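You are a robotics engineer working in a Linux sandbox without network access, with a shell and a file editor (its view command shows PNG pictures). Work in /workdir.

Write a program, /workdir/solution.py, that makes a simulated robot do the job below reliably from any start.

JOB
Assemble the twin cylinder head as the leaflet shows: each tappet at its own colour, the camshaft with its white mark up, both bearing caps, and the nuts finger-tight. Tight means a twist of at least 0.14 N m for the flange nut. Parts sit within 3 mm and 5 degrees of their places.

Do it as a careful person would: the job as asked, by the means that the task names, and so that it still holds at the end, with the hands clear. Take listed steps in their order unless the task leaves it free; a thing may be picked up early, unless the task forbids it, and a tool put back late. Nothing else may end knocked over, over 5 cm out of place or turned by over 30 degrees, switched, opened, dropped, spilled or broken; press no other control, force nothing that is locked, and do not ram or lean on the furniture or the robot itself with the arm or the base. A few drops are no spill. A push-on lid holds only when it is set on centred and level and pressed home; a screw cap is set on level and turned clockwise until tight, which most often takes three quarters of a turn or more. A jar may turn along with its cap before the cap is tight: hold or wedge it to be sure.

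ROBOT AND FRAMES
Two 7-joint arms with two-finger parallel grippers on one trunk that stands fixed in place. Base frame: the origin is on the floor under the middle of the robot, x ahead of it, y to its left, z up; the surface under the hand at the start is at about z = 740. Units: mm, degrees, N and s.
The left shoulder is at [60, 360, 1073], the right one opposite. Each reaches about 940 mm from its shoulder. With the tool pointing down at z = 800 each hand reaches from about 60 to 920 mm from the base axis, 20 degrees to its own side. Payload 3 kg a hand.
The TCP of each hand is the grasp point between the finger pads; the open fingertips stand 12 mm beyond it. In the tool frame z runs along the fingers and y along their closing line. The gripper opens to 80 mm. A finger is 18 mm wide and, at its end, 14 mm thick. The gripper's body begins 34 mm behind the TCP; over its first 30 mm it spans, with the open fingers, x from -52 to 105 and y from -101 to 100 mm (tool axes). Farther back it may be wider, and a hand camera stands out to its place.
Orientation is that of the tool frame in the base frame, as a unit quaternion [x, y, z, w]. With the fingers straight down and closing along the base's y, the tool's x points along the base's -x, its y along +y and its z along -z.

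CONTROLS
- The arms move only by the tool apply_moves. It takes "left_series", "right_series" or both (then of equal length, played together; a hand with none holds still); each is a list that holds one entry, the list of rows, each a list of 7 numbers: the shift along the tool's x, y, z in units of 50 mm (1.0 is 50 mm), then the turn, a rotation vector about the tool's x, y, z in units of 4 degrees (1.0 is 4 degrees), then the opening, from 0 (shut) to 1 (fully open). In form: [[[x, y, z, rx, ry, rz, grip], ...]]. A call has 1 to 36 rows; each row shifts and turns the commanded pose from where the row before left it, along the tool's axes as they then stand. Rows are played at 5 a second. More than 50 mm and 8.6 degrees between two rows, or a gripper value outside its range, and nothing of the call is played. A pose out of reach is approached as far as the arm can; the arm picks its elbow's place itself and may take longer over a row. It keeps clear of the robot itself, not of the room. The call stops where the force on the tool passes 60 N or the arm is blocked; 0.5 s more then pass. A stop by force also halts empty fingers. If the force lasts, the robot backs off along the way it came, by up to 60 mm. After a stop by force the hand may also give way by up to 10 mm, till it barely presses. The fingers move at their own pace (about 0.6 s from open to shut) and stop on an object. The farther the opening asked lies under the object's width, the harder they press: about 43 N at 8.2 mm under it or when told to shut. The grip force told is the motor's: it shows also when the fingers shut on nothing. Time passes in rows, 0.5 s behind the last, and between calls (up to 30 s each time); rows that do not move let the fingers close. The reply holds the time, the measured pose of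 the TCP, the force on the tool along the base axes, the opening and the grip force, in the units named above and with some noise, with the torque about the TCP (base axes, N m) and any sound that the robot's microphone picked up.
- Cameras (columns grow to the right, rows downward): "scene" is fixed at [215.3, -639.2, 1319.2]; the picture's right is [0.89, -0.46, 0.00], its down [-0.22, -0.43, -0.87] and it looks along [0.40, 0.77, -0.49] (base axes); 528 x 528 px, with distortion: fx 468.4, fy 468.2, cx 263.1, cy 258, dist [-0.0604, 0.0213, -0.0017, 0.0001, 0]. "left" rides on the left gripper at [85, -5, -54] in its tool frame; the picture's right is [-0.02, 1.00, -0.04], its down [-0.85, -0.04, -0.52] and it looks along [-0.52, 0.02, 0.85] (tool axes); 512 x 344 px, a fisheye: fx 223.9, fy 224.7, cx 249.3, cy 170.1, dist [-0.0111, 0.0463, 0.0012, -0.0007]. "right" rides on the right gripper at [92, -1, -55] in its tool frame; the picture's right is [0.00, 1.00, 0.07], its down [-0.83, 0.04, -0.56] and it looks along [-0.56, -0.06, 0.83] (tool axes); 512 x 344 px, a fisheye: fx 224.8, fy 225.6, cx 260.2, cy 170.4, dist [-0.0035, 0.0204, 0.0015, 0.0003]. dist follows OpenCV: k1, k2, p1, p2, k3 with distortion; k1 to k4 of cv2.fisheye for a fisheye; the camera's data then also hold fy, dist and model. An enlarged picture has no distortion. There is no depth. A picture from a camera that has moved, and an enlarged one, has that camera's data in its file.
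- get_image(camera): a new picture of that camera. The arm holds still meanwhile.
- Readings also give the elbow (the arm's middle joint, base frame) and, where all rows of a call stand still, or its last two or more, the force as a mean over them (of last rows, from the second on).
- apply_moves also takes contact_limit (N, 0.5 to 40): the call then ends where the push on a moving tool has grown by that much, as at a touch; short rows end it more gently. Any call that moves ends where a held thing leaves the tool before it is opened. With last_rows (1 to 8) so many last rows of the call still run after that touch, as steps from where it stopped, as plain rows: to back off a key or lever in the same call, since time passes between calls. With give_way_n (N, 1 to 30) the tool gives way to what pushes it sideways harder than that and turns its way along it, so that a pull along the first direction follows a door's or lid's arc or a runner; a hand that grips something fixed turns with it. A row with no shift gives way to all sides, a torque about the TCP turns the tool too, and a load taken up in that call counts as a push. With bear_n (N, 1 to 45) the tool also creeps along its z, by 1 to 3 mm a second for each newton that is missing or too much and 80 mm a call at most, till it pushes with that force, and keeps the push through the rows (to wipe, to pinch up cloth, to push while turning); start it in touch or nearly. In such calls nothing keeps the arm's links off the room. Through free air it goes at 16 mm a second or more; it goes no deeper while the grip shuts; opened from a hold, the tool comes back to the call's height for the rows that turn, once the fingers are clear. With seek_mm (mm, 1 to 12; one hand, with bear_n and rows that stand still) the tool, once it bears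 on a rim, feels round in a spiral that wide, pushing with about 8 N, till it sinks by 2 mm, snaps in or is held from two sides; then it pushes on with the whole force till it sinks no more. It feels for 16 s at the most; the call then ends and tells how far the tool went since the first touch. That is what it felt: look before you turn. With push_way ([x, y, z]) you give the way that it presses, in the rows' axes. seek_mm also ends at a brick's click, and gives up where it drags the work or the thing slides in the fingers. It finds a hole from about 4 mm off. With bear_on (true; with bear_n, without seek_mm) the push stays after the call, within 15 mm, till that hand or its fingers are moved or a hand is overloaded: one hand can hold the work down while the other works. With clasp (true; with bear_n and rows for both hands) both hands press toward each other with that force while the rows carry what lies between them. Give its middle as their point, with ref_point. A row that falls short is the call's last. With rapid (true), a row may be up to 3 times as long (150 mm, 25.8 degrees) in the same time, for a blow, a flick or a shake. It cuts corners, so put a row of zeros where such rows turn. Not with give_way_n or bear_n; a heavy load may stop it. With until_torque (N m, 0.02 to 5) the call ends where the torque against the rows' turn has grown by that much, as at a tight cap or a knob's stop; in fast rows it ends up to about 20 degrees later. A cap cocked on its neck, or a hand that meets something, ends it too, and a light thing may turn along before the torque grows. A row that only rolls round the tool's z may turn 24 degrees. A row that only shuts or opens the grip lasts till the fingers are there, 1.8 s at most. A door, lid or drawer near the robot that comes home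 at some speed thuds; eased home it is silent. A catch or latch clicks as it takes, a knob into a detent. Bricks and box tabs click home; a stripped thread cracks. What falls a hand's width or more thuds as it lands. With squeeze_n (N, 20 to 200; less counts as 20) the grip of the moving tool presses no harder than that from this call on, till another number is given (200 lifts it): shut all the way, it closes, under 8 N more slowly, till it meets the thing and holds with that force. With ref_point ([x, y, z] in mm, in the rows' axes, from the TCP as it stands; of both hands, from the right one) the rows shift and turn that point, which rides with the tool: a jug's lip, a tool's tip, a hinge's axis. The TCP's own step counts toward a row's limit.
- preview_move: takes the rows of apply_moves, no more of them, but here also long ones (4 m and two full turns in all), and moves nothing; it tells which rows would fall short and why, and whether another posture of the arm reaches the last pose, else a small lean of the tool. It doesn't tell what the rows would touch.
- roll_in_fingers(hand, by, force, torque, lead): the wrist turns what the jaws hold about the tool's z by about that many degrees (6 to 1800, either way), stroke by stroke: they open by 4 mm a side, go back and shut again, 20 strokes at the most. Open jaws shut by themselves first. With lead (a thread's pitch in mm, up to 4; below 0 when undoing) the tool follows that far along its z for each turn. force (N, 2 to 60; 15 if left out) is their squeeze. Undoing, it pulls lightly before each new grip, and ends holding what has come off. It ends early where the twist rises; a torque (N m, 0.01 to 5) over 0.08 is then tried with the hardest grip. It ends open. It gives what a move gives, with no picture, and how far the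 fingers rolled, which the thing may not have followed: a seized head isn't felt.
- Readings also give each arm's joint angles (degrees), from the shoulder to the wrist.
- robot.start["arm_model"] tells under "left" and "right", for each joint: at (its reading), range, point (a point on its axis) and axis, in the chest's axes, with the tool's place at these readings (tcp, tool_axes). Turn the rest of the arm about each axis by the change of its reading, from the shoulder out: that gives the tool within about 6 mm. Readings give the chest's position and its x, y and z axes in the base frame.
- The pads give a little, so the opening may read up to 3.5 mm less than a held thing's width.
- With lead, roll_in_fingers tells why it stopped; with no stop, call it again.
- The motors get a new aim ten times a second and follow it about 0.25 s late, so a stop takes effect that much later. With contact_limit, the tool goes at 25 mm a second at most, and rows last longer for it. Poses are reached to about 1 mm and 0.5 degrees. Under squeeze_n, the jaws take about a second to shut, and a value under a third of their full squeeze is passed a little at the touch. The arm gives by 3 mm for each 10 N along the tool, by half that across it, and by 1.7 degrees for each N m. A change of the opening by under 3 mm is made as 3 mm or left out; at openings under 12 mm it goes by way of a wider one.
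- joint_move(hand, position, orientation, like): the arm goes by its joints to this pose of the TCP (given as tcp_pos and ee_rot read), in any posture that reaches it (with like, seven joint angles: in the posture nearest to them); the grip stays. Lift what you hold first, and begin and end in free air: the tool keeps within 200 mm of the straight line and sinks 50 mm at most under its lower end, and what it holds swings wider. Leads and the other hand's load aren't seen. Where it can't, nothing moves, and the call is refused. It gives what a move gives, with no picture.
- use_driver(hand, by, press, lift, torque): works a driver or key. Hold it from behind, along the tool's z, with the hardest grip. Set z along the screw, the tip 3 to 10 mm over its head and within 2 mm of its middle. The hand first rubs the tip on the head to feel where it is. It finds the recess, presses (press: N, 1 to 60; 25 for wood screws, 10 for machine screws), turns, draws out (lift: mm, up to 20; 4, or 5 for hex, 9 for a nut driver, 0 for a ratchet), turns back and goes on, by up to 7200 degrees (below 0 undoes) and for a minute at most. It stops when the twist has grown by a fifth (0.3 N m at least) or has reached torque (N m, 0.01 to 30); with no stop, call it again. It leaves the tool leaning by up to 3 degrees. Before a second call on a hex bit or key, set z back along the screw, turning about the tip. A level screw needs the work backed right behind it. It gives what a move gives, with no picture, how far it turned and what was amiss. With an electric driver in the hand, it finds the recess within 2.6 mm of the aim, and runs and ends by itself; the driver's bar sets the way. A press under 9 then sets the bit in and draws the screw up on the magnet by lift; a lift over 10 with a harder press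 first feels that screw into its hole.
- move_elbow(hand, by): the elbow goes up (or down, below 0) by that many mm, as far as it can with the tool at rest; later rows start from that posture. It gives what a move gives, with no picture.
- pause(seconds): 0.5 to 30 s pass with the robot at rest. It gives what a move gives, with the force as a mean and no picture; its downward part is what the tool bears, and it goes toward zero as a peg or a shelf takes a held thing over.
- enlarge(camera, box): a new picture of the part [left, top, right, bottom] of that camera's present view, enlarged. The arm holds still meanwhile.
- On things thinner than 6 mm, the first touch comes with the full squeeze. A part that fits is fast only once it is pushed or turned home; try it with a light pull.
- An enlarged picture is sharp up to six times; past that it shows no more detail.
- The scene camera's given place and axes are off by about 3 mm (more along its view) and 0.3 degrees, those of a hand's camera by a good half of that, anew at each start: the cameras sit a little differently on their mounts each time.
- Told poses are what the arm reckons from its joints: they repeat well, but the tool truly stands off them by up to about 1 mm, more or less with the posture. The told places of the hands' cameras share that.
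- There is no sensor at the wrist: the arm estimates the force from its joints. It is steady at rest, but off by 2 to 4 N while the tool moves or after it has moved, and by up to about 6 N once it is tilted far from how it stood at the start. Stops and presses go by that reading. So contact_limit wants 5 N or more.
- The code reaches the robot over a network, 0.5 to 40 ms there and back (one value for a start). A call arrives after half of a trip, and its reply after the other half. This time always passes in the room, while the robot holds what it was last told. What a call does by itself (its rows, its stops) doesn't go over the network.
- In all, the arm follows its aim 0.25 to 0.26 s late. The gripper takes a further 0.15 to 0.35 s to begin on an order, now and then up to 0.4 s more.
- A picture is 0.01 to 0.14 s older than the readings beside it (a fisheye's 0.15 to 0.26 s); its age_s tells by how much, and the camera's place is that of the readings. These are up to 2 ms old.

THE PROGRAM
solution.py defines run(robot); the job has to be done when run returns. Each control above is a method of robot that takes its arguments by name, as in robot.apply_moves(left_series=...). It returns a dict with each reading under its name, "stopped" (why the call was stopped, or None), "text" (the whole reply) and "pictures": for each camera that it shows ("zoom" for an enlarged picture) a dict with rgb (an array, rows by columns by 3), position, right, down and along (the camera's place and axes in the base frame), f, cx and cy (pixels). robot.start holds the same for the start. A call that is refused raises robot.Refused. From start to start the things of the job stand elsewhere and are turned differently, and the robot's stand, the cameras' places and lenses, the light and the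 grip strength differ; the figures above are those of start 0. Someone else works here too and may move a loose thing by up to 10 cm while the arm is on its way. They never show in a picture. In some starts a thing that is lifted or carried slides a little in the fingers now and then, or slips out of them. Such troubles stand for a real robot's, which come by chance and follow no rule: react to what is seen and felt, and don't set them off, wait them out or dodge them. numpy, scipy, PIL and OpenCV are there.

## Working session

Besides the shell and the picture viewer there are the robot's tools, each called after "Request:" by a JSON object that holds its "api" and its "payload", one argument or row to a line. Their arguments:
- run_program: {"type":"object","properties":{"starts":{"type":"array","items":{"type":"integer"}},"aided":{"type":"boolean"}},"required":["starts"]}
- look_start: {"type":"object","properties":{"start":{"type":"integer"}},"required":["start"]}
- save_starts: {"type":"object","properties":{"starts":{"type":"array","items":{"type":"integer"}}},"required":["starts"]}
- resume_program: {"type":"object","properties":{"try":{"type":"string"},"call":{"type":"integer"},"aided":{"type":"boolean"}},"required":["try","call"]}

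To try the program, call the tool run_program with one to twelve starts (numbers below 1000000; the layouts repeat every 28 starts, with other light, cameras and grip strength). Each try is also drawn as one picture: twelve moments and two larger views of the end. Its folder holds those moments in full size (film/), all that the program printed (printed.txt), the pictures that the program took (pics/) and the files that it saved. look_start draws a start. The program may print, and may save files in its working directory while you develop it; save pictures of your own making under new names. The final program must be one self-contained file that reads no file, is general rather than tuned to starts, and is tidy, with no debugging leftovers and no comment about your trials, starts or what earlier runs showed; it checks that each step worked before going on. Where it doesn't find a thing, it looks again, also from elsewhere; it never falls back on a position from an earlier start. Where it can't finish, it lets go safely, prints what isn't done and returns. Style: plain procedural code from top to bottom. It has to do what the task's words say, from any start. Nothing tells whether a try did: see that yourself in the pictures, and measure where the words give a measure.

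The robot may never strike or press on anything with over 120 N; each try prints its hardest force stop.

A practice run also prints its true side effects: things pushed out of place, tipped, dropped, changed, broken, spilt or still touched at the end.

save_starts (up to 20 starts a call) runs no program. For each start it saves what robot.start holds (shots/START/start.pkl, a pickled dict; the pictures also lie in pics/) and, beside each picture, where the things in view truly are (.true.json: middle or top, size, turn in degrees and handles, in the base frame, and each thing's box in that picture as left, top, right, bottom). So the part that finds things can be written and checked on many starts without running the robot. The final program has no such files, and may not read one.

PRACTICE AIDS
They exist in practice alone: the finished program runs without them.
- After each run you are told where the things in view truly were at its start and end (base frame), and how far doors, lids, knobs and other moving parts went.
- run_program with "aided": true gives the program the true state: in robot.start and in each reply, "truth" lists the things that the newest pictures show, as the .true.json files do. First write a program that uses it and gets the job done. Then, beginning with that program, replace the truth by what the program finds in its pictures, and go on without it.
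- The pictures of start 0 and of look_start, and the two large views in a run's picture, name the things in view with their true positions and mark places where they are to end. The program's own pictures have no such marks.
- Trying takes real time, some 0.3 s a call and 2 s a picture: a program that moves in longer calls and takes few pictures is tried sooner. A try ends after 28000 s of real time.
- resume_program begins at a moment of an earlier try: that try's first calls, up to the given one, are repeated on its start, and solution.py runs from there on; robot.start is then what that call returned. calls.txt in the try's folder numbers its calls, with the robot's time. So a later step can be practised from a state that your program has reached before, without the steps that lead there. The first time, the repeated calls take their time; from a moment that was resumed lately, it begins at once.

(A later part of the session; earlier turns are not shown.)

```bash
cd /workdir; cat src/e_motion.py src/h_handle.py
```

```text
# ---------------------------------------------------------------- the arms and their cameras

REACH = 705  # from the shoulder to the wrist, with the elbow still a little bent


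def read_tool(reading, hand):
    pose = frame(reading[hand + "_tcp_pos"])
    pose[:3, :3] = Rotation.from_quat(reading[hand + "_ee_rot"]).as_matrix()
    return pose


def new_arm(robot, hand):
    """An arm's state: aim is the pose it was last told, tool the one it reached.

    sense is the way its last joint turns the hand, twist the middle of that joint's range.
    """
    start, joints = robot.start, robot.start["arm_model"][hand]
    tool, lens = read_tool(start, hand), make_view(robot.get_image(camera=hand)["pictures"][hand])
    shoulder = start["chest position"] + np.array(joints["point"][0]) @ np.array(start["chest axes"])
    sense = -np.sign(np.dot(joints["axis"][6], joints["tool_axes"][2]))
    return SimpleNamespace(
        robot=robot, hand=hand, shoulder=shoulder, sense=sense, twist=sense * np.mean(joints["range"][6]),
        aim=tool, tool=tool, joints=start[hand + "_joint angles"], opening=80.0, gap=80.0, part=None, held=None,
        lens=lens, gains=1.0, told_mount=inverse(tool) @ lens["pose"], mount=inverse(tool) @ lens["pose"],
        parking=tool_frame(shoulder + (270, 160 * np.sign(shoulder[1]), 50)))


def note(arm, reply, resync=False):
    """Take in a reply. The aim is drawn toward the reached place, so the next move makes up the miss."""
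    arm.tool = read_tool(reply, arm.hand)
    arm.joints, arm.gap = reply[arm.hand + "_joint angles"], reply[arm.hand + "_finger_gap"]
    if arm.opening == 0 and "left the tool" in (reply["stopped"] or ""):
        arm.gap = 0.0
    arrived = not reply["stopped"] and distance(arm.tool, arm.aim) < 9 and turn_between(arm.tool, arm.aim) < 2.2
    arm.aim = shifted(arm.aim, 0.6 * (arm.tool - arm.aim)[:3, 3]) if arrived and not resync else arm.tool
    return arrived


def rows_through(arm, poses):
    """The argument of apply_moves that leads through these poses."""
    rows = []
    for before, after in zip([arm.aim] + poses, poses):
        step = inverse(before) @ after
        turn = Rotation.from_matrix(step[:3, :3]).as_rotvec(degrees=True)
        rows.append(np.r_[step[:3, 3] / 50, turn / 4, arm.opening / 80].tolist())
    return {arm.hand + "_series": [rows]}


def play(arm, poses, **options):
    """Move through the poses, one a row; tells whether the hand got to the last."""
    for first in range(0, len(poses), 36):
        batch = poses[first:first + 36]
        reply = arm.robot.apply_moves(**rows_through(arm, batch), **options)
        arm.aim = batch[-1]
        if not note(arm, reply):
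            return False
    return True


def rows_for(start, goal, step):
    """How many rows a move takes at this many mm a row."""
    return max(distance(start, goal) / step, turn_between(start, goal) / 8)


def eased(rows):
    """Fractions of a move, one a row, so that it starts and ends gently."""
    count = max(1, int(np.ceil(1.5 * rows)))
    share = np.arange(1, count + 1) / count
    return share ** 2 * (3 - 2 * share)


def line(start, goal, step):
    return [blend(start, goal, part) for part in eased(rows_for(start, goal, step))]


def move(arm, goal, step=20, **options):
    """Move in a straight line; tells whether the hand got there."""
    return play(arm, line(arm.aim, goal, step) + [goal], **options)


def move_exactly(arm, goal, step=4, tolerance=0.45):
    """Move with a light touch, and again until the hand stands right; false if it met something."""
    for _ in range(4):
        if not move(arm, goal, step, contact_limit=9):
            return False
        if np.linalg.norm((goal - arm.tool)[:3, 3] * (1, 1, 0.5)) < tolerance:
            break
    return True


def withdraw(arm, goal):
    """Lift the hand away from the work, in a second go if a part that settles has ended the first."""
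    if not move(arm, goal, 8):
        move(arm, goal, 8)


def set_fingers(arm, opening):
    arm.opening = float(np.clip(opening, 0, 80))
    play(arm, [arm.aim] * 3)


def to_polar(arm, pose):
    """Azimuth, radius and height about the shoulder, and the tool's twist, pitch and roll."""
    x, y, _ = pose[:3, 3] - arm.shoulder
    azimuth = np.degrees(np.arctan2(y, x))
    yaw = np.degrees(np.arctan2(-pose[0, 1], pose[1, 1]))
    return np.array([azimuth, np.hypot(x, y), pose[2, 3], arm.twist + wrap(yaw - azimuth - arm.twist),
                     *lean_for(pose[2, :3])])


def stance(arm):
    """The hand's present polar place, its twist counted the way that the last joint has gone."""
    polar, turned = to_polar(arm, arm.aim), arm.sense * arm.joints[6]
    polar[3] = turned + wrap(polar[3] - turned)
    return polar


def from_polar(arm, polar):
    azimuth, radius, z, twist, pitch, roll = polar
    return tool_frame(apply(frame(arm.shoulder * (1, 1, 0), azimuth), (radius, 0, z)), azimuth + twist, pitch, roll)


def lean_for(direction):
    """The pitch and roll at which this direction of the tool points up."""
    x, y, z = direction
    return np.degrees([np.arctan2(x, -z), np.arcsin(np.clip(y, -1, 1))])


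def wrist_points(arm, pose):
    """The middle of the wrist, then more points inside its housing and the forearm."""
    behind = pose[:3, 3] - 207 * pose[:3, 2]
    forearm = unit(unit((behind - arm.shoulder) * (1, 1, 0)) - 0.9 * UP)
    outward = unit(forearm - pose[:3, 2] * (forearm @ pose[:3, 2]))
    axes = np.array([outward, np.cross(outward, pose[:3, 2]), forearm])
    return behind - block((88,), (0, 40, 80), (0, 60, 120)) @ axes


def strain(arm, pose):
    """0 where the arm stands at ease, 1 and more where it cannot reach."""
    x, y, _ = pose[:3, 3] - 207 * pose[:3, 2] - arm.shoulder
    twist = wrap(np.degrees(np.arctan2(-pose[0, 1], pose[1, 1]) - np.arctan2(y, x)) - arm.twist)
    wrist = wrist_points(arm, pose)[0] - arm.shoulder
    nearest = np.linalg.norm(np.r_[wrist[:2], max(wrist[2], 0)])
    return max(0.0, 1 + (np.linalg.norm(wrist) - REACH) / 75, (290 - nearest) / 60, (abs(twist) - 110) / 42)


def sweep(arm, stops, step):
    """A smooth way through polar places, which keeps the wrist within its range."""
    poses = [from_polar(arm, stop) for stop in stops]
    rows = np.cumsum([0] + [rows_for(start, goal, step) + 1e-6 for start, goal in zip(poses, poses[1:])])
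    return [from_polar(arm, [np.interp(part * rows[-1], rows, column) for column in stops.T])
            for part in eased(rows[-1])]


def known_things(world, without=None):
    """The models and poses of all that is known and not in a hand."""
    held = [arm.part for arm in world.arms] + [without]
    return world.fixtures + [(part.model, part.pose) for part in world.parts
                             if not any(part is other for other in held)]


def clearance(points, things, limit=25):
    """The least room between the points and the things, up to a limit."""
    for model, pose in things:
        local = apply(inverse(pose), points)
        local = local[within(local, model["corners"], limit)]
        for solid in model["solids"] if len(local) else ():
            near = local[within(local, solid["corners"], max(limit, 0))]
            if len(near):
                limit = min(limit, (near @ solid["planes"][:, :3].T + solid["planes"][:, 3]).max(1).min())
    return limit


def within(points, corners, margin):
    return ((points > corners.min(0) - margin) & (points < corners.max(0) + margin)).all(1)


def room_for(world, arm, points, pose, without=None, limit=10):
    """The room that the wrist and these points of the hand have at a pose; none if they reach the table."""
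    for cloud, radius in ((apply(pose, points), 0), (wrist_points(arm, pose), 62)):
        if cloud[:, 2].min() - radius < world.table + 1:
            return 0
        limit = clearance(cloud, known_things(world, without), limit + radius) - radius
    return limit


def body_of(arm, opening):
    return hand_points(arm.mount, opening)


def climb(world, arm, body, stops):
    """For each polar place in turn, the height that clears everything up to there."""
    heights = [world.table + 75]
    for stop in stops:
        z = max(heights[-1], stop[2])
        while room_for(world, arm, body, at_height(from_polar(arm, stop), z), limit=20) < 18:
            z += 10
        heights.append(z)
    return np.array(heights[1:])


def route(world, arm, goal):
    """A low way up, over everything and down to the goal, and how many of its poses are well clear."""
    first, last = stance(arm), to_polar(arm, goal)
    stops = np.linspace(first, last, 2 + int(distance(arm.aim, goal) / 25 + np.abs(last - first)[3:].sum() / 15))
    body = body_of(arm, max(arm.gap, arm.opening))
    if arm.part:
        body = np.vstack([body, apply(arm.held, arm.part.model["edges"][:, :3])])
        stops[:, 2] = stops[:, 2].min()
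    for stop in stops[1:-1]:
        stop[1] -= max(0, np.linalg.norm(wrist_points(arm, from_polar(arm, stop))[0] - arm.shoulder) - REACH)
    heights = np.minimum(climb(world, arm, body, stops), climb(world, arm, body, stops[::-1])[::-1])
    stops[:, 2] = ndimage.grey_dilation(heights, structure=-20.0 * np.maximum(abs(np.arange(-15, 16)) - 1, 0))
    step = 22 if arm.part else 38
    up = line(arm.aim, from_polar(arm, stops[0]), step) + sweep(arm, stops, step)
    down = line(up[-1], goal, step)
    clear = list(itertools.takewhile(lambda pose: room_for(world, arm, body, pose) > 9, down))
    return up + down, len(up + clear)


def travel(world, arm, goal):
    """Follow the route to the goal, feeling the way where room is short; tells whether the hand got there."""
    way, clear = route(world, arm, goal)
    if not play(arm, way[:clear] + [way[clear - 1]]):
        return False
    return clear == len(way) or move(arm, goal, 8, contact_limit=12)


def make_way(world, arm):
    """Park every hand but this one."""
    for other in world.arms:
        if other is not arm and distance(other.aim, other.parking) > 30:
            travel(world, other, other.parking)


def can_follow(world, arm, goal):
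    """Park the other hand and ask whether this one can travel to the goal."""
    make_way(world, arm)
    way, _ = route(world, arm, goal)
    try:
        reply = arm.robot.preview_move(**rows_through(arm, way[::-(len(way) // 36 + 1)][::-1]))
    except arm.robot.Refused:
        return False
    return not any("fall short" in key for key in reply)


def picture(world, arm, point, radius, without=None):
    """An enlarged view of the room round a point; what else is known may hide things in it."""
    ball = point + radius * unit(shell((-1, 1), (-1, 1), (-1, 1), 0.5))
    pixels = project(dict(arm.lens, pose=arm.tool @ arm.mount), ball)
    middle, (height, _, _) = arm.lens["cx"], arm.lens["rgb"].shape
    low = np.clip(pixels.min(0), (middle - 210, 0), (middle + 190, height - 20))
    high = np.clip(pixels.max(0), low + 20, (middle + 210, height))
    reply = arm.robot.enlarge(camera=arm.hand, box=[int(value) for value in (*low, *high)])
    view = make_view(reply["pictures"]["zoom"], arm.gains)
    view["tool"] = view["pose"] @ inverse(arm.told_mount)
    view["pose"] = view["tool"] @ arm.mount
    view["fingers"] = [(finger_model(arm.gap), view["tool"])]
    view["screens"] = view["fingers"] + known_things(world, without)
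    if arm.part and arm.part is not without:
        view["screens"].append((arm.part.model, view["tool"] @ arm.held))
    return view


def calibrate_camera(world, arm):
    """Find the camera's colour cast and where it truly sits from how it sees the white hand."""
    arm.gains = white_balance(picture(world, arm, arm.tool[:3, 3], 56)["rgb"])
    for opening in (80, 60, 40):
        set_fingers(arm, opening)
        view = dict(picture(world, arm, arm.tool[:3, 3], opening / 2 + 16), pose=arm.mount, screens=[])
        error, score = fit(finger_model(arm.gap), np.eye(4), [view], (3, 3, 3, 0.05, 0.05, 0.05),
                           (5, 3, 1.5, 0.8), pivot=arm.mount[:3, 3])
        if score > 0.7:
            arm.mount = inverse(error) @ arm.mount
            return


def go_and_see(world, eye, target, arms=None):
    """Bring a camera as near to the eye point as an arm allows, facing the target; gives that arm."""
    options = []
    for arm, back, yaw, pitch in itertools.product(arms or world.arms, (0, -60, 60, -120, 120, 200, 300, 400),
                                                   range(-180, 180, 20), (0, 12, 24)):
        place = eye - back * unit((eye - arm.shoulder) * (1, 1, 0))
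        pose = tool_frame(place, yaw, pitch) @ frame(-arm.mount[:3, 3])
        askew = angle_between(target - place, pose[:3, :3] @ (-0.36, 0, 0.93))
        effort = strain(arm, pose)
        if effort < 0.9:
            switch = distance(arm.aim, arm.parking) < 30
            cost = abs(back) / 20 + (askew / 12) ** 2 + 2 * effort + turn_between(arm.parking, pose) / 50 + switch
            options.append((cost, arm, pose))
    options = ((arm, pose) for _, arm, pose in sorted(options, key=lambda option: option[0])
               if room_for(world, arm, body_of(arm, 80), pose, limit=25) > 20)
    for arm, pose in itertools.islice(options, 0, 40, 4):
        arm.opening = 80.0
        if can_follow(world, arm, pose) and travel(world, arm, pose):
            return arm
    raise RuntimeError("no hand gets to where it could see the work")


# ---------------------------------------------------------------- handling a part


def views_of(world, arm, part, pose):
    """Close pictures of a part; the camshaft needs two."""
    if part.kind == "camshaft":
        return [picture(world, arm, apply(pose, (x * world.scale, 0, 0)), 58, part) for x in (-95, 45)]
    return [picture(world, arm, pose[:3, 3], np.linalg.norm(part.model["corners"], axis=1).max() + 14, part)]


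def look_again(world, arm, part):
    """Measure a loose part from close by; one that is no longer there is forgotten."""
    views, pose = views_of(world, arm, part, part.pose), part.pose
    if part.kind != "camshaft":
        foot = np.r_[pose[:2, 3], apply(pose, part.model["corners"])[:, 2].min()]
        _, pose = identify({part.kind: part.model}, views[0], foot, 10) or (None, pose)
    pose = refit(part, pose, views, (3, 3, 1, 1, 1, 4))
    if pose is None or not looks_right(part.kind, part.model, pose, views[0]):
        print(f"A {part.kind} does not show where it was seen before.")
        forget(world, part, doubtful=True)
        return False
    either_way = part.kind == "tappet" and tappet_end(part.model, pose, views[0])[1] is None
    part.pose = end_for_end(pose) if either_way and pose[:3, 2] @ part.pose[:3, 2] < 0 else pose
    part.colour = tappet_colour(part, views[0])
    return True


def holds(arm):
    """Whether there is still something between the shut fingers."""
    return arm.gap > 5


def measure_held(world, arm):
    """See how the part sits in the fingers; tells whether it shows there.

    One picture tells little about depth, so that is measured only if the part has slid.
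< truncated lines 336-339 >
... @ arm.held)
    tool = views[0]["tool"]
    expected = tool @ arm.held
    x, _, z = (arm.held - arm.mount)[:3, 3]
    axes = (tool @ frame(pitch=np.degrees(np.arctan2(x, z))))[:3, :3]
    pose = refit(arm.part, expected, views, (3, 1, 3, 1.9, 5, 1.9), axes)
    if pose is None:
        return False
    if abs((pose - expected)[:3, 3] @ axes[:, 0]) < 1 and angle_between(pose[:3, 2], expected[:3, 2]) < 3:
        pose, _ = fit(arm.part.model, shifted(pose, (expected - pose)[:3, 3]), views,
                      (1, 1, 0.15, 0.5, 0.5, 0.5), (2, 1, 1), axes)
    arm.held = inverse(tool) @ pose
    return True


def let_go(arm, rise=35):
    """Open the fingers a little and lift them off; a cap that stands on an edge is nudged over first."""
    part, arm.part = arm.part, None
    part.pose = arm.tool @ arm.held
    set_fingers(arm, arm.gap + 8)
    if part.kind == "cap" and part.pose[2, 2] < 0.7:
        move(arm, shifted(arm.aim, -20 * unit(part.pose[:3, 2] * (1, 1, 0))), 3, contact_limit=8)
    withdraw(arm, drawn_back(arm.aim, rise))


def shut_on(world, grip):
    """Shut the fingers; tells whether they hold the part, turned into line or as it lay.

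    Where the camera has failed to make the part out before, a gap of the right width has to do.
    """
    arm, part = grip.arm, grip.part
    set_fingers(arm, 0)
    for pose in (grip.tool @ grip.held, part.pose):
        arm.part, arm.held = part, inverse(arm.tool) @ pose
        arm.held[1, 3] = (inverse(grip.tool) @ pose)[1, 3]
        excess = arm.gap - span(part.model, arm.held)
        if excess < 3.5 and (measure_held(world, arm) or excess > -5 and distrust(world, arm, grip.tool)):
            return True
    arm.part = None
    set_fingers(arm, grip.opening)
    return False


def pick(world, parts, seat):
    """Grip one of the parts; gives the arm that holds it, or None."""
    grip = plan_grip(world, parts, seat)
    for _ in range(3):
        if grip is None:
            return None
        arm, part, hover = grip.arm, grip.part, drawn_back(grip.tool)
        arm.opening = grip.opening
        if not (travel(world, arm, hover) and look_again(world, arm, part) and part.colour in (seat.colour, None)):
            break
        grip = plan_grip(world, [part], seat)
        if grip is None or grip.arm is not arm or turn_between(hover, grip.tool) > 45:
            continue
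        arm.opening = grip.opening
        if travel(world, arm, drawn_back(grip.tool)) and move_exactly(arm, grip.tool, 7, 0.9) and shut_on(world, grip):
            return arm
        withdraw(arm, drawn_back(grip.tool))
        break
    world.failures.append((arm, drawn_back(hover, -HOVER)))
    return None


def places_to_set_down(world, arm, seat):
    """Poses of the hand that lay its part on free table, or the camshaft on its rest, with their costs."""
    part, options = arm.part, []
    body = body_of(arm, arm.gap + 8)
    if part.kind == "camshaft" and world.rest is not None:
        options += [(0, world.rest @ frame((0, 0, REST_Z * world.scale), yaw, 0, roll) @ inverse(arm.held))
                    for yaw in (0, 180) for roll in range(0, 360, 10)]
    free = CELL * ndimage.distance_transform_edt(ndimage.binary_closing(world.bare))[::6, ::6]
    free -= np.linalg.norm(part.model["corners"], axis=1).max()
    spots = [(3 + max(0, 70 - room) / 10 + np.linalg.norm(spot[:2] - arm.tool[:2, 3]) / 150
              + 4 * max(strain(hand, tool_frame(spot + world.table * UP)) for hand in world.arms), spot)
             for spot, room in zip(GRID[::6, ::6][free > 25], free[free > 25])]
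    for yaw in range(0, 360, 30):
        tool = tool_frame(world.table * UP, yaw, *table_lean(part.kind, arm.held))
        lowest = min(apply(tool @ arm.held, part.model["corners"])[:, 2].min(), apply(tool, body)[:, 2].min() - 2)
        options += [(cost, shifted(tool, spot + (world.table - lowest) * UP)) for cost, spot in spots]
    aligned = part.kind == "camshaft"
    return [(cost + 5 * strain(arm, tool) + turn_between(arm.aim, tool) / 90 + distrust(world, arm, tool)
             + aligned * turn_between(tool @ arm.held, seat.poses[0]) / 15, tool) for cost, tool in options]


def set_down(world, arm, seat):
    """Lay the part down, as near upright as can be, unless it has slipped out; it is then looked for anew."""
    part = arm.part
    part.pose = arm.tool @ arm.held
    body = body_of(arm, arm.gap + 8)
    others = [(other.model, other.pose) for other in world.parts if other is not part]
    tools = (tool for _, tool in sorted(places_to_set_down(world, arm, seat), key=lambda option: option[0])
             if room_for(world, arm, body, tool) > 3
             and clearance(apply(tool @ arm.held, part.model["edges"][:, :3]), others, 40) > 30)
    for tool in itertools.islice(tools, 0, 60, 5):
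        if holds(arm) and can_follow(world, arm, tool) and travel(world, arm, shifted(tool, 35 * UP)):
            move(arm, tool, 4, contact_limit=8)
            if distance(arm.tool, tool) < 12:
                let_go(arm, HOVER)
                break
    if arm.part and holds(arm):
        raise RuntimeError(f"there is no place to lay the {part.kind} down")
    print(f"A {part.kind}", "has slipped out of the fingers." if arm.part else "was laid down for a new grip.")
    arm.part = None
    forget(world, part)


def locate_head(world, arm, seat):
    """How far the head stands off its known place, as this camera sees it from here."""
    point = seat.poses[0][:3, 3]
    view = picture(world, arm, point, 120 if seat.kind == "camshaft" else 70)
    pose, score = fit(world.models["head"], world.head, [view], (1.5, 1.5, 1.5, 0.2, 0.2, 0.3), (3, 1.5, 1),
                      pivot=point)
    return pose @ inverse(world.head) if score > 0.25 else np.eye(4)


def line_up(world, arm, seat):
    """Bring the held part right over its seat; gives the hand's pose that would seat it, or None."""
    lift = (ENTRY[seat.kind] * world.scale + 8) * UP
    offset = None
    for _ in range(5):
        _, seated = plan_seating(world, arm, arm.part, arm.held, seat)
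        if seated is None:
            return None
        goal = (np.eye(4) if offset is None else offset) @ seated @ inverse(arm.held)
        hover = shifted(goal, lift)
        if offset is not None and distance(arm.tool, hover) < 12 and turn_between(arm.tool, hover) < 4:
            move_exactly(arm, shifted(hover, -4 * UP))
            seat.offset = offset
            return goal if holds(arm) else None
        if can_follow(world, arm, goal) and travel(world, arm, shifted(hover, 4 * UP)) and measure_held(world, arm):
            offset = locate_head(world, arm, seat)
            continue
        if holds(arm):
            world.failures.append((arm, goal))
        if not measure_held(world, arm):
            return None
    return None


def lower_in(world, arm, seat, goal):
    """Lower the part as far as the fingers have room; tells whether its seat now guides it."""
    body, guided = body_of(arm, arm.gap + 8), GUIDED[seat.kind] * world.scale
    lifts = np.arange(7 * world.scale if seat.kind == "nut" else -0.5, guided - 1, 0.5)
    margin = 4.5 if seat.kind == "cap" else 1.5
    lift = next((lift for lift in lifts if room_for(world, arm, body, shifted(goal, lift * UP)) > margin), lifts[-1])
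    if not move(arm, shifted(goal, lift * UP), 3, contact_limit=9) and arm.tool[2, 3] > goal[2, 3] + guided:
        move(arm, at_height(arm.aim, goal[2, 3] + lift), 1.5, contact_limit=12)
    if seat.kind != "camshaft" and arm.tool[2, 3] > goal[2, 3] + guided and holds(arm):
        play(arm, [arm.aim] * 3, bear_n=8, seek_mm=3, push_way=(-arm.aim[2, :3]).tolist())
    return holds(arm) and arm.tool[2, 3] < goal[2, 3] + guided


def see_camshaft(world, part, place):
    """The pose of the camshaft in its bearings, seen from above, or None."""
    arm = go_and_see(world, place[:3, 3] + 260 * UP, place[:3, 3])
    view = picture(world, arm, apply(place, SHAFT_MIDDLE), 150, part)
    pose, score = fit_camshaft(part.model, place, view)
    if score < 0.33:
        return None
    return refit(part, shifted(pose, (place - pose)[:3, 3]), [view], (1, 1, 0.5, 1.9, 1.9, 1))


def see_small_part(world, arm, part, place):
    """The pose of a part that is somewhere between its seat and where it was let go, or None."""
    views = views_of(world, arm, part, blend(place, part.pose, 0.5))
    poses = (refit(part, at_height(place, z), views, (0.2, 0.2, 3, 1.9, 1.9, 1.9))
             for z in np.arange(place[2, 3] + 2, part.pose[2, 3] + 8, 6))
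    return next((pose for pose in poses if pose is not None), None)


def seat_error(world, arm, part, seat):
    """Look at a part in its seat; gives how high it stands and how far it is tilted, or None."""
    place = seat.offset @ min(seat.poses, key=lambda pose: turn_between(pose, part.pose))
    pose = see_camshaft(world, part, place) if part.kind == "camshaft" else see_small_part(world, arm, part, place)
    if pose is None:
        return None
    part.pose = pose
    return pose[2, 3] - place[2, 3], angle_between(pose[:3, 2], place[:3, 2])


def is_home(error):
    return error is not None and error[0] < 2 and error[1] < 4.5


def press_home(arm, part):
    """Push on the top of a part with the shut fingers."""
    start = arm.aim
    set_fingers(arm, 0)
    move(arm, shifted(start, (part.pose - start)[:3, 3] * (1, 1, 0)), 5, contact_limit=8)
    move(arm, at_height(arm.aim, part.pose[2, 3] - ENTRY[part.kind] / 2), 3, contact_limit=15)
    withdraw(arm, at_height(arm.aim, start[2, 3]))
    set_fingers(arm, 40)


def insert(world, arm, seat):
    """Put the held part into its seat and let go; tells whether that came about."""
    for _ in range(3):
        goal = line_up(world, arm, seat)
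        if goal is None:
            return False
        if lower_in(world, arm, seat, goal):
            let_go(arm)
            return True
        move(arm, at_height(arm.aim, goal[2, 3] + ENTRY[seat.kind] + 12), 4)
        world.failures.append((arm, goal))
    return False


def sits_well(world, arm, part, seat):
    """Check a part that was let go in its seat, and press it home if it stands high."""
    error = seat_error(world, arm, part, seat)
    if error and error[0] > 2:
        press_home(arm, part)
        error = seat_error(world, arm, part, seat)
    if error is None:
        forget(world, part)
    return is_home(error)


def stand_over_nut(world, nut):
    """Bring a hand over a nut, its pads facing two flats and its wrist free to turn; gives that arm.

    The hand stands upright unless the nut is too far away for that.
    """
    options, tips = [], nut.pose[:3, 3] + 23 * UP
    for arm, yaw, pitch in itertools.product(world.arms, range(-5, 355, 60), (0, -18, 18)):
        tool = tool_frame(tips, heading(nut.pose) + yaw, pitch) @ frame(-TIPS)
        effort = max(strain(arm, swung(tool, -turn, tips)) for turn in (0, 30, 60 if pitch else 90))
        detour = abs(to_polar(arm, tool) - stance(arm))[3] / 90 + distance(arm.aim, tool) / 150
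        cost = 4 * effort + 20 * (effort > 1.08) + abs(pitch) / 2 + detour + distrust(world, arm, tool)
        options.append((cost, arm, tool))
    for _, arm, tool in sorted(options, key=lambda option: option[0]):
        arm.opening = 24.0
        if can_follow(world, arm, tool) and travel(world, arm, tool):
            return arm
    raise RuntimeError("no hand gets to a nut to turn it")


def run_down(arm):
    """Roll the nut between the fingers until its twist rises."""
    for _ in range(3):
        reply = arm.robot.roll_in_fingers(hand=arm.hand, by=900, lead=LEAD, torque=0.18)
        note(arm, reply, resync=True)
        if reply["stopped"]:
            return


def twist_home(arm):
    """Turn a nut with the hardest grip, flat by flat and once round at most; tells whether it came to a stand.

    The torque reading is too coarse for so light a twist. But the nut's corners wedge the pads apart
    only once it takes all that the fingers can give, which is well over 0.14 N m.
    """
    start = arm.aim
    for stroke in range(1, 7):
        set_fingers(arm, 0)
        gaps = [arm.gap]
        while gaps[-1] < min(gaps) + 0.65 and len(gaps) <= 10:
            play(arm, [swung(arm.aim, -turn, apply(arm.aim, TIPS)) for turn in (2, 4, 6, 6)])
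            gaps.append(arm.gap)
        set_fingers(arm, 24)
        if gaps[-1] >= min(gaps) + 0.65:
            return True
        if not move_exactly(arm, shifted(start, -stroke * LEAD / 6 * UP)):
            break
    return False


def tighten(world, arm, nut, seat, snug=False):
    """Run a nut down its stud, unless it is snug already, and twist it home; false if it has left the stud."""
    tight = False
    for _ in range(12):
        seat.offset = locate_head(world, arm, seat)
        error = seat_error(world, arm, nut, seat)
        if error is None:
            forget(world, nut)
            return False
        if tight and is_home(error):
            return True
        arm = stand_over_nut(world, nut)
        hover, stud = arm.aim, locate_head(world, arm, seat) @ seat.poses[0]
        leans = angle_between(hover[:3, 2], -UP) > 9
        tips = np.r_[stud[:2, 3], nut.pose[2, 3] - (2 if leans else 3) * world.scale]
        if not move_exactly(arm, shifted(hover, tips - apply(hover, TIPS))):
            world.failures.append((arm, hover))
        elif snug or leans:
            snug, tight = False, twist_home(arm)
        else:
            run_down(arm)
            snug, tight = True, False
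        withdraw(arm, at_height(arm.aim, hover[2, 3]))
    raise RuntimeError("a nut does not come tight")


def loose_parts(world, seat):
    """The loose parts for this seat, else tappets that hide their colour; failing both, all is surveyed afresh."""
    for _ in range(3):
        if seat.kind in missing(world):
            survey(world)
        loose = [part for part in world.parts if part.kind == seat.kind and not part.seated]
        for colour in (seat.colour, None):
            if any(part.colour == colour for part in loose):
                return [part for part in loose if part.colour == colour]
        world.parts = [part for part in world.parts if part.seated]
    raise RuntimeError(f"a {seat.kind} is nowhere to be seen or cannot be gripped where it lies")


def install(world, seat):
    """Fetch a part for a seat and fit it, starting over whenever a step fails."""
    world.failures, world.doubts = [], []
    for _ in range(24):
        arm = pick(world, loose_parts(world, seat), seat)
        if arm is None:
            continue
        part = arm.part
        if not insert(world, arm, seat):
            set_down(world, arm, seat)
        elif (tighten if seat.kind == "nut" else sits_well)(world, arm, part, seat):
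            seat.part, seat.done, part.seated = part, True, True
            return
    raise RuntimeError(f"a {seat.kind} does not go into its place")
```

```bash
cd /workdir; cat src/g_plan.py src/z_run.py; sed -n 30,45p src/h_handle.py
```

```text
# ---------------------------------------------------------------- planning a grip

HOVER = 60
LEAD = 1.25
ENTRY = {"tappet": 14.5, "camshaft": 15.5, "cap": 33.7, "nut": 15.7}  # a part engages this high over its seat
GUIDED = {"tappet": 7, "camshaft": 2, "cap": 20, "nut": 11}  # and may be let go from this high
# Where room is short, a grip makes do with less play beside the part and with a shift off its middle, at a cost.
LEEWAYS = ((5, (0, 0, 0), 0), (2.2, (0, 0, 0), 2), (2.2, (0, 0, 3), 8), (2.2, (4, 0, 2.5), 10), (2.2, (-4, 0, 2.5), 10))


def list_seats(world):
    """The parts' places in the leaflet's order, each with all poses at which its part fits."""
    places = [("tappet", colour, (x, 0, FLOOR_Z + 0.5 + TAPPET_HEIGHT / 2), 15)
              for x, colour in zip(BORE_X, world.colours)]
    places += [("camshaft", None, (0, 0, SADDLE_Z), 360)]
    places += [("cap", None, (x, 0, SADDLE_Z + 0.3 + CAP_HEIGHT / 2), 180) for x in (-SADDLE_X, SADDLE_X)]
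    places += [("nut", None, (x, y, SADDLE_Z + 0.6 + CAP_HEIGHT + NUT_HEIGHT / 2), 15)
               for x in (-SADDLE_X, SADDLE_X) for y in (STUD_Y, -STUD_Y)]
    return [SimpleNamespace(kind=kind, colour=colour, part=None, done=False, offset=np.eye(4),
                            poses=[world.head @ frame(np.multiply(place, world.scale), yaw)
                                   for yaw in range(0, 360, step)])
            for kind, colour, place, step in places]


def pinches(world, part):
    """Ways to pinch a part: a cost, the point between the pads, their closing line's yaw and roll, a twist.

    With a twist the hand stands askew, and the part turns into line as the fingers shut.
    """
    up = part.pose[2, 2]
    endwise = [(5, (0, 0, 0), side * UP) for side in (-1, 1)]
    if part.kind == "tappet":
        ways = [(0, (0, 0, 8 * up), across) for across in ring(1, 0, count=24)] + endwise
    elif part.kind == "nut":
        ways = [(k % 2 * 1.5, (0, 0, 2.5 * up), across)
                for k, across in enumerate(ring(1, 0, count=12, phase=30))] + endwise
    elif part.kind == "camshaft":
        ways = [(cost, (x, 0, 0), across) for x, cost in ((0, 0), (-40, 2))
                for across in ring(1, 0, count=24)[:, [2, 0, 1]]]
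    else:
        ways = [(abs(y) / 8, (0, y, 4 * up), across) for across in ring(1, 0, count=4)[:, [0, 2, 1]]
                for y in ((-20, 20) if abs(across[2]) > 0.5 else (0, -20, 20, -27, 27))]
        ways += [(4, (0, 0, 4 * up), (0, side, 0)) for side in (-1, 1)]
    result = []
    for cost, point, across in ways:
        x, y, z = part.pose[:3, :3] @ across
        yaw, roll = np.degrees([np.arctan2(-x, y), np.arcsin(np.clip(z, -1, 1))])
        turns_into_line = part.kind == "cap" or part.kind != "camshaft" and abs(up) < 0.85
        twists = [0, -20, 20, -35, 35] if turns_into_line else [0]
        along_head = wrap(heading(world.head) - yaw, 90)
        if part.kind != "camshaft" and abs(along_head) <= max(twists) + 15:
            twists.append(along_head)
        result += [(cost + abs(twist) / 8 + (twist != 0), apply(part.pose, np.multiply(point, world.scale)),
                    yaw, roll, twist) for twist in twists if abs(roll) < 35]
    return result


def span(model, held):
    """How wide a held part is between the pads."""
    points = apply(held, model["edges"][:, :3])
    return 2 * abs(points[(abs(points[:, 0]) < 9.5) & (points[:, 2] < 12.5), 1]).max(initial=0)


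def table_lean(kind, held):
    """The pitch and roll, as far as the table allows, that bring a held part nearest to upright."""
    up = held[:3, 2]
    level = np.cross(held[:3, 0 if kind == "camshaft" else 1], (0, 1, 0))
    if kind in ("cap", "camshaft") and np.linalg.norm(level) > 0.7 and up[2] > -0.3:
        up = (0, np.copysign(1, up[1]), 0) - np.sign(level[2]) * level
    return np.clip(lean_for(up), (-26, -27), (42, 27))


def drawn_back(tool, by=HOVER):
    """The hand's pose farther up, along the faces of its pads."""
    return shifted(tool, by * unit(UP - tool[2, 1] * tool[:3, 1]))


def distrust(world, arm, pose):
    """A cost for poses like those at which this hand has failed."""
    count = sum(other is arm and distance(pose, failed) < 40 and turn_between(pose, failed) < 25
                for other, failed in world.failures)
    return (0, 3, 10, 40, np.inf)[min(count, 4)]


def plan_seating(world, arm, part, held, seat):
    """The cost of seating a part that is held like this, and its pose there, or None if it cannot be done."""
    if angle_between(held[:3, 2], -UP) > 50 or part.colour != seat.colour:
        return np.inf, None
    body, options = body_of(arm, span(part.model, held) + 6), []
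    for pose in seat.poses:
        tool = shifted(pose @ inverse(held), (GUIDED[part.kind] - 2) * world.scale * UP)
        effort = strain(arm, tool)
        if effort < (1.4 if arm.part else 1):
            turn = turn_between(arm.aim, tool) / 60 if arm.part else 0
            options.append((4 * effort + turn + distrust(world, arm, tool), pose, tool))
    best = np.inf, None
    for cost, pose, tool in sorted(options, key=lambda option: option[0]):
        if cost >= best[0] - 0.5:
            break
        room = room_for(world, arm, body, tool, part)
        cost += max(0, 5 - room) / 2
        if room > 1 and cost < best[0]:
            best = cost, pose
    return best


def list_grips(world, part):
    """Every grip on a part that an arm can reach, with a first guess at its cost."""
    grips = []
    pitches = (0, 12, -12, 24, -24, 34, -30, 42, -38, 49, 55)
    for (cost, point, yaw, roll, twist), pitch in itertools.product(pinches(world, part), pitches):
        below = {"nut": 5.5, "camshaft": 10}.get(part.kind, 7) * world.scale
        depth = frame(max(3, (below - 9 * abs(np.sin(np.radians(pitch)))) / np.cos(np.radians(pitch))) * UP - TIPS)
        held = inverse(tool_frame(point, yaw, pitch, roll) @ depth) @ part.pose
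        tool = tool_frame(point, yaw + twist, pitch, 0 if part.kind == "nut" and abs(roll) < 15 else roll) @ depth
        width = span(part.model, inverse(tool) @ part.pose)
        tilt_left = angle_between((tool_frame(point, 0, *table_lean(part.kind, held)) @ held)[:3, 2], UP)
        cost += (max(pitch, -2 * pitch) + abs(roll)) / 12 + tilt_left / 3
        shifts = apply(frame(yaw=yaw + twist), [shift for _, shift, _ in LEEWAYS])
        for arm in world.arms:
            effort = strain(arm, tool)
            if effort < 1 and width < 77.5:
                detour = turn_between(arm.aim, tool) / 70 + (distance(arm.aim, arm.parking) < 30)
                total = cost + 4 * effort + detour + distrust(world, arm, tool)
                grips += [SimpleNamespace(arm=arm, part=part, tool=shifted(tool, shift), cost=total + extra,
                                          held=shifted(held, -shift @ tool[:3, :3]), checked=False,
                                          opening=min(80, width + 2 * margin))
                          for (margin, _, extra), shift in zip(LEEWAYS, shifts)]
    return grips


def further_cost(world, seat, grip):
    """What a grip costs in room, in sight of the part and in the work that follows."""
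    arm, part = grip.arm, grip.part
    body = body_of(arm, grip.opening)
    room = room_for(world, arm, body, grip.tool, part)
    if room < 1 or any(room_for(world, arm, body, drawn_back(grip.tool, by), part, 1) < 0.5 for by in (12, 25)):
        return np.inf
    view = dict(arm.lens, pose=drawn_back(grip.tool) @ arm.mount, screens=known_things(world, part))
    unseen = 1 - in_sight(view, apply(part.pose, part.model["edges"][::5, :3]) + UP).mean()
    cost, seated = plan_seating(world, arm, part, grip.held, seat)
    return (10 - room) / 3 + 12 * unseen + (12 if seated is None else cost)


def plan_grip(world, parts, seat):
    """The cheapest grip that the robot can carry out; parts that allow none have to be found anew."""
    grips = [grip for part in parts for grip in list_grips(world, part)]
    while grips:
        grips.sort(key=lambda grip: -grip.cost)
        grip = grips.pop()
        if not grip.checked:
            grip.cost, grip.checked = grip.cost + further_cost(world, seat, grip) - 1.5, True
            grips += [grip] if np.isfinite(grip.cost) else []
        elif can_follow(world, grip.arm, grip.tool):
            return grip
        else:
            grips = [other for other in grips if other.arm is not grip.arm or other.part is not grip.part
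                     or turn_between(other.tool, grip.tool) > 10]
    for part in parts:
        forget(world, part, doubtful=True)
    return None


# ---------------------------------------------------------------- the job


def align_camshaft(world):
    """Turn the white mark up again if the work on the bearings has rolled the camshaft."""
    seat = next(seat for seat in world.seats if seat.kind == "camshaft")
    for _ in range(3):
        error = seat_error(world, None, seat.part, seat)
        if error is None or error[1] < 2.8:
            return
        arm = pick(world, [seat.part], seat)
        if arm:
            pose = arm.tool @ arm.held
            upright = pose @ frame(roll=-np.degrees(np.arctan2(pose[2, 1], pose[2, 2])))
            move(arm, upright @ inverse(pose) @ arm.aim, 1, contact_limit=20)
            let_go(arm)


def retighten(world):
    """Go over the nuts twice more, since each one eases its neighbour on the cap as it comes tight."""
    for seat in [seat for seat in world.seats if seat.kind == "nut"] * 2:
        seat.done = False
        seat.done = tighten(world, stand_over_nut(world, seat.part), seat.part, seat, snug=True)


def inspect(world):
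    """Look over the finished head; a part that has left its place counts as not done."""
    arm = go_and_see(world, over_head(world, 0, -60, 380), over_head(world, 0, 0, SADDLE_Z))
    for seat in reversed(world.seats):
        if seat.done and seat.kind != "tappet":
            seat.offset = locate_head(world, arm, seat)
            seat.done = is_home(seat_error(world, arm, seat.part, seat))


def clear_hands(world):
    """Lower what a hand still holds until it is borne, let go of it and park both hands."""
    for arm in world.arms:
        if arm.part and holds(arm):
            move(arm, at_height(arm.aim, world.table), 5, contact_limit=8)
            let_go(arm, HOVER)
    make_way(world, None)


def new_world(robot):
    """What is known of the work place.

    bare maps the free table, fixtures are models to keep clear of, failures are poses at which
    a hand has failed and doubts are poses at which a part did not turn out to be.
    """
    return SimpleNamespace(arms=[new_arm(robot, hand) for hand in ("left", "right")], table=ROUGH_TABLE_Z,
                           bare=np.zeros(GRID.shape[:2], bool), fixtures=[], parts=[], seats=[],
                           failures=[], doubts=[], rest=None, last_seen=None)


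def assemble(world):
    for arm in world.arms:
        calibrate_camera(world, arm)
    measure_head(world)
    world.seats = list_seats(world)
    survey(world)
    for kind, seats in itertools.groupby(world.seats, lambda seat: seat.kind):
        for seat in seats:
            install(world, seat)
        if kind in ("cap", "nut"):
            align_camshaft(world)
    retighten(world)
    inspect(world)


def run(robot):
    world = new_world(robot)
    try:
        assemble(world)
    except (RuntimeError, ValueError, cv2.error, robot.Refused) as trouble:
        print("Stopped:", trouble)
    undone = [f"{seat.colour or ''} {seat.kind}".strip() for seat in world.seats if not seat.done]
    if undone or not world.seats:
        print("Not fitted:", ", ".join(undone) or "all parts")
    else:
        print("The cylinder head is assembled.")
    clear_hands(world)
    return arm.gap > 5


def measure_held(world, arm):
    """See how the part sits in the fingers; tells whether it shows there.

    One picture tells little about depth, so that is measured only if the part has slid.
    """
    if not holds(arm):
        return False
    views = views_of(world, arm, arm.part, arm.tool @ arm.held)
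    tool = views[0]["tool"]
    expected = tool @ arm.held
    x, _, z = (arm.held - arm.mount)[:3, 3]
    axes = (tool @ frame(pitch=np.degrees(np.arctan2(x, z))))[:3, :3]
    pose = refit(arm.part, expected, views, (3, 1, 3, 1.9, 5, 1.9), axes)
```

```bash
cd /workdir; cat runs/048_start101/printed.txt | cut -c1-300; awk '$1>=130 && $1<=170' runs/048_start101/debug.txt | cut -c1-330
```

```text
Stopped: there is no place to lay the camshaft down
Not fitted: camshaft, cap, cap, nut, nut, nut, nut
TRUE tap4 1.1/0 cam1 199.2/0 cap2 256.3/0 nut4 321.9/0
real 423 cpu 69 line_up@145
 130   229          head off [-0.36  0.76 -0.06] [-0.01 -0.05 -0.04] [np.float64(0.61)]
 131   231      <line_up -> P([717.8 -91.1 849.6] y-79.8 t167.7) 
 131   231      lower_in  left seat P([717.8 -91.1 849.6] y-79.8 t167.7)
 132   233      <lower_in -> True 
 134   237    <insert -> True 
 134   237    sits_well  left {tappet P([717.9 -91.2 836.6] y-34.8 t0.4) False blue} seat
 135   237          refit tappet 0.77 (([0.26,0.06,-3.35]),([-0.06,0.57,-0.08]))
 135   237      seat_error  left {tappet P([717.9 -91.2 836.6] y-34.8 t0.4) False blue} seat -> (-1.35,0.57) 
 135   237    <sits_well -> True 
 135   237  <install -> None [5.1s]
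 135   237  install  seat[723.3 -33.6 860.8]
 135   237    pick  ({camshaft P([544.  -18.6 775.6] y-94.7 t0.7) False None}) seat
 136   237      plan_grip  ({camshaft P([544.  -18.6 775.6] y-94.7 t0.7) False None}) seat -> left P([543.4 -18.5 777.7] y-94.7 t164.3) w30.6 c5.7 
 137   241      travel  left P([527.2 -17.2 835.4] y-94.7 t164.3) -> True 
 139   241          refit camshaft 0.63 (([0.1,0.61,0.61]),([0.04,0.21,-0.09]))
 139   241      look_again  left {camshaft P([544.  -18.6 775.6] y-94.7 t0.7) False None} -> True 
 140   241      plan_grip  ({camshaft P([544.1 -18.  776.2] y-94.8 t0.5) False None}) seat -> left P([543.5 -17.9 778.3] y-94.8 t164.5) w30.6 c5.1 
 141   244      travel  left P([527.5 -16.6 836.1] y-94.8 t164.5) -> True 
 143   249        shut 20.4 38.8
 145   249          refit camshaft 0.61 (([-0.31,0.02,-0.05]),([0.24,-0.13,-0.64]))
 145   249      measure_held  left -> True 
 145   249    <pick -> left [2.9s]
 145   249    insert  left seat
 145   249      line_up  left seat
 145   249      <line_up -> None 
 145   249    <insert -> False 
 145   249    set_down  left seat
 146   249        preview: left hand would fall short: row 27 (row 27: the arm is stretched; short by 10.0 mm and 0.0 degrees; no clear posture reaches the last pose from here)
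 147   249        preview: left hand would fall short: row 26, 27 (row 26: the arm is stretched; short by 18.0 mm and 0.0 degrees; no clear posture reaches the last pose from here)
 148   249        preview: left hand would fall short: row 23, 24, 25, 26, 27 (row 23: the arm is stretched; short by 17.0 mm and 0.0 degrees; no clear posture reaches the last pose from here)
 149   249        preview: left hand would fall short: row 23, 24, 25, 26, 27, 28, 29, 30 (row 23: the arm is stretched; short by 12.0 mm and 0.0 degrees; no clear posture reaches the last pose from here)
 150   249        preview: left hand would fall short: row 23, 24, 25, 26, 27, 28 (row 23: the arm is stretched; short by 21.0 mm and 1.0 degrees; no clear posture reaches the last pose from here)
 151   249        preview: left hand would fall short: row 22, 23, 24, 25, 26, 27, 29 (row 22: the arm is stretched; short by 4.0 mm and 0.0 degrees; no clear posture reaches the last pose from here)
 152   249        preview: left hand would fall short: row 22, 23, 24, 25, 26, 27, 28, 29 (row 22: the arm is stretched; short by 4.0 mm and 0.0 degrees; no clear posture reaches the last pose from here)
 153   249        preview: left hand would fall short: row 22, 23, 24, 25, 26, 28 (row 22: the arm is stretched; short by 23.0 mm and 1.0 degrees; no clear posture reaches the last pose from here)
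 154   249        preview: left hand would fall short: row 23, 24, 25, 26, 27, 28, 30, 31 (row 23: the arm is stretched; short by 9.0 mm and 0.0 degrees; no clear posture reaches the last pose from here)
 155   249        preview: left hand would fall short: row 24, 25, 26, 27, 28, 29, 31, 32 (row 24: the arm is stretched; short by 27.0 mm and 0.0 degrees; no clear posture reaches the last pose from here)
 156   249        preview: left hand would fall short: row 22, 23, 24, 25, 26, 27, 29 (row 22: the arm is stretched; short by 30.0 mm and 1.0 degrees; no clear posture reaches the last pose from here)
 157   249        preview: left hand would fall short: row 23, 24, 25, 26, 27, 28, 29, 30 (row 23: the arm is stretched; short by 29.0 mm and 1.0 degrees; no clear posture reaches the last pose from here)
 157   249  Traceback (most recent call last):
 158   255    * apply_moves {'contact_limit': 8} [543.4, -17.7, 778.1] F [-0.4, 0.8, 1.6] gap 20.4 ["stopped in row 4 (left hand): the force on the tool changed by as much as was asked; the commanded pose now lies on the row's line, as far along as the tool got"]
 161   267  travel  left P([ 330.   520.  1122.8] y-0.0 t180.0) -> True 
 161   267  head P([723.3 -33.6 745.4] y-94.8 t0.0) 0.9890041943641121 ['P([883.7   0.5 746.4] y-99.5 t0.1)', 'P([543.4 -18.5 744.8] y-94.8 t0.0)']
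 161   267  {camshaft P([543.9 -18.  776.5] y-94.7 t0.3) False None} [  -0.4 -182.2   31.4]
 161   267  {tappet P([728.5  26.1 833.4] y-34.8 t1.1) True red} [-60.6   0.1  89. ]
 161   267  {cap P([ 591.1 -213.4  754. ] y23.0 t0.3) False None} [ 192.4 -117.9    8.6]
 161   267  {nut P([ 728.3 -207.3  752.3] y29.6 t0.1) False None} [174.6  19.8   6.9]
 161   267  {cap P([558.6  -9.3 756. ] y175.2 t93.5) False None} [ -10.5 -168.    10.7]
 161   267  {tappet P([718.2 -91.9 833.5] y-34.9 t0.5) True blue} [59.2 -0.2 89.1]
 161   267  {tappet P([725.1 -13.  834. ] y-4.8 t0.8) True yellow} [-20.8  -0.   89.5]
 161   267  {tappet P([721.5 -52.3 833.4] y-4.9 t0.4) True green} [19.1 -0.2 89. ]
 161   267  {cap P([ 776.9 -347.8  753.5] y132.1 t0.5) False None} [312.   80.7   8.2]
 161   267  {nut P([ 626.3 -319.7  752.4] y29.4 t0.0) False None} [296.5 -73.4   7. ]
 161   267  {nut P([ 552.3 -383.5  752.3] y27.9 t0.2) False None} [ 367.1 -142.5    6.9]
 161   267  {nut P([ 618.5 -372.   752.3] y32.3 t0.2) False None} [349.9 -76.9   7. ]
```

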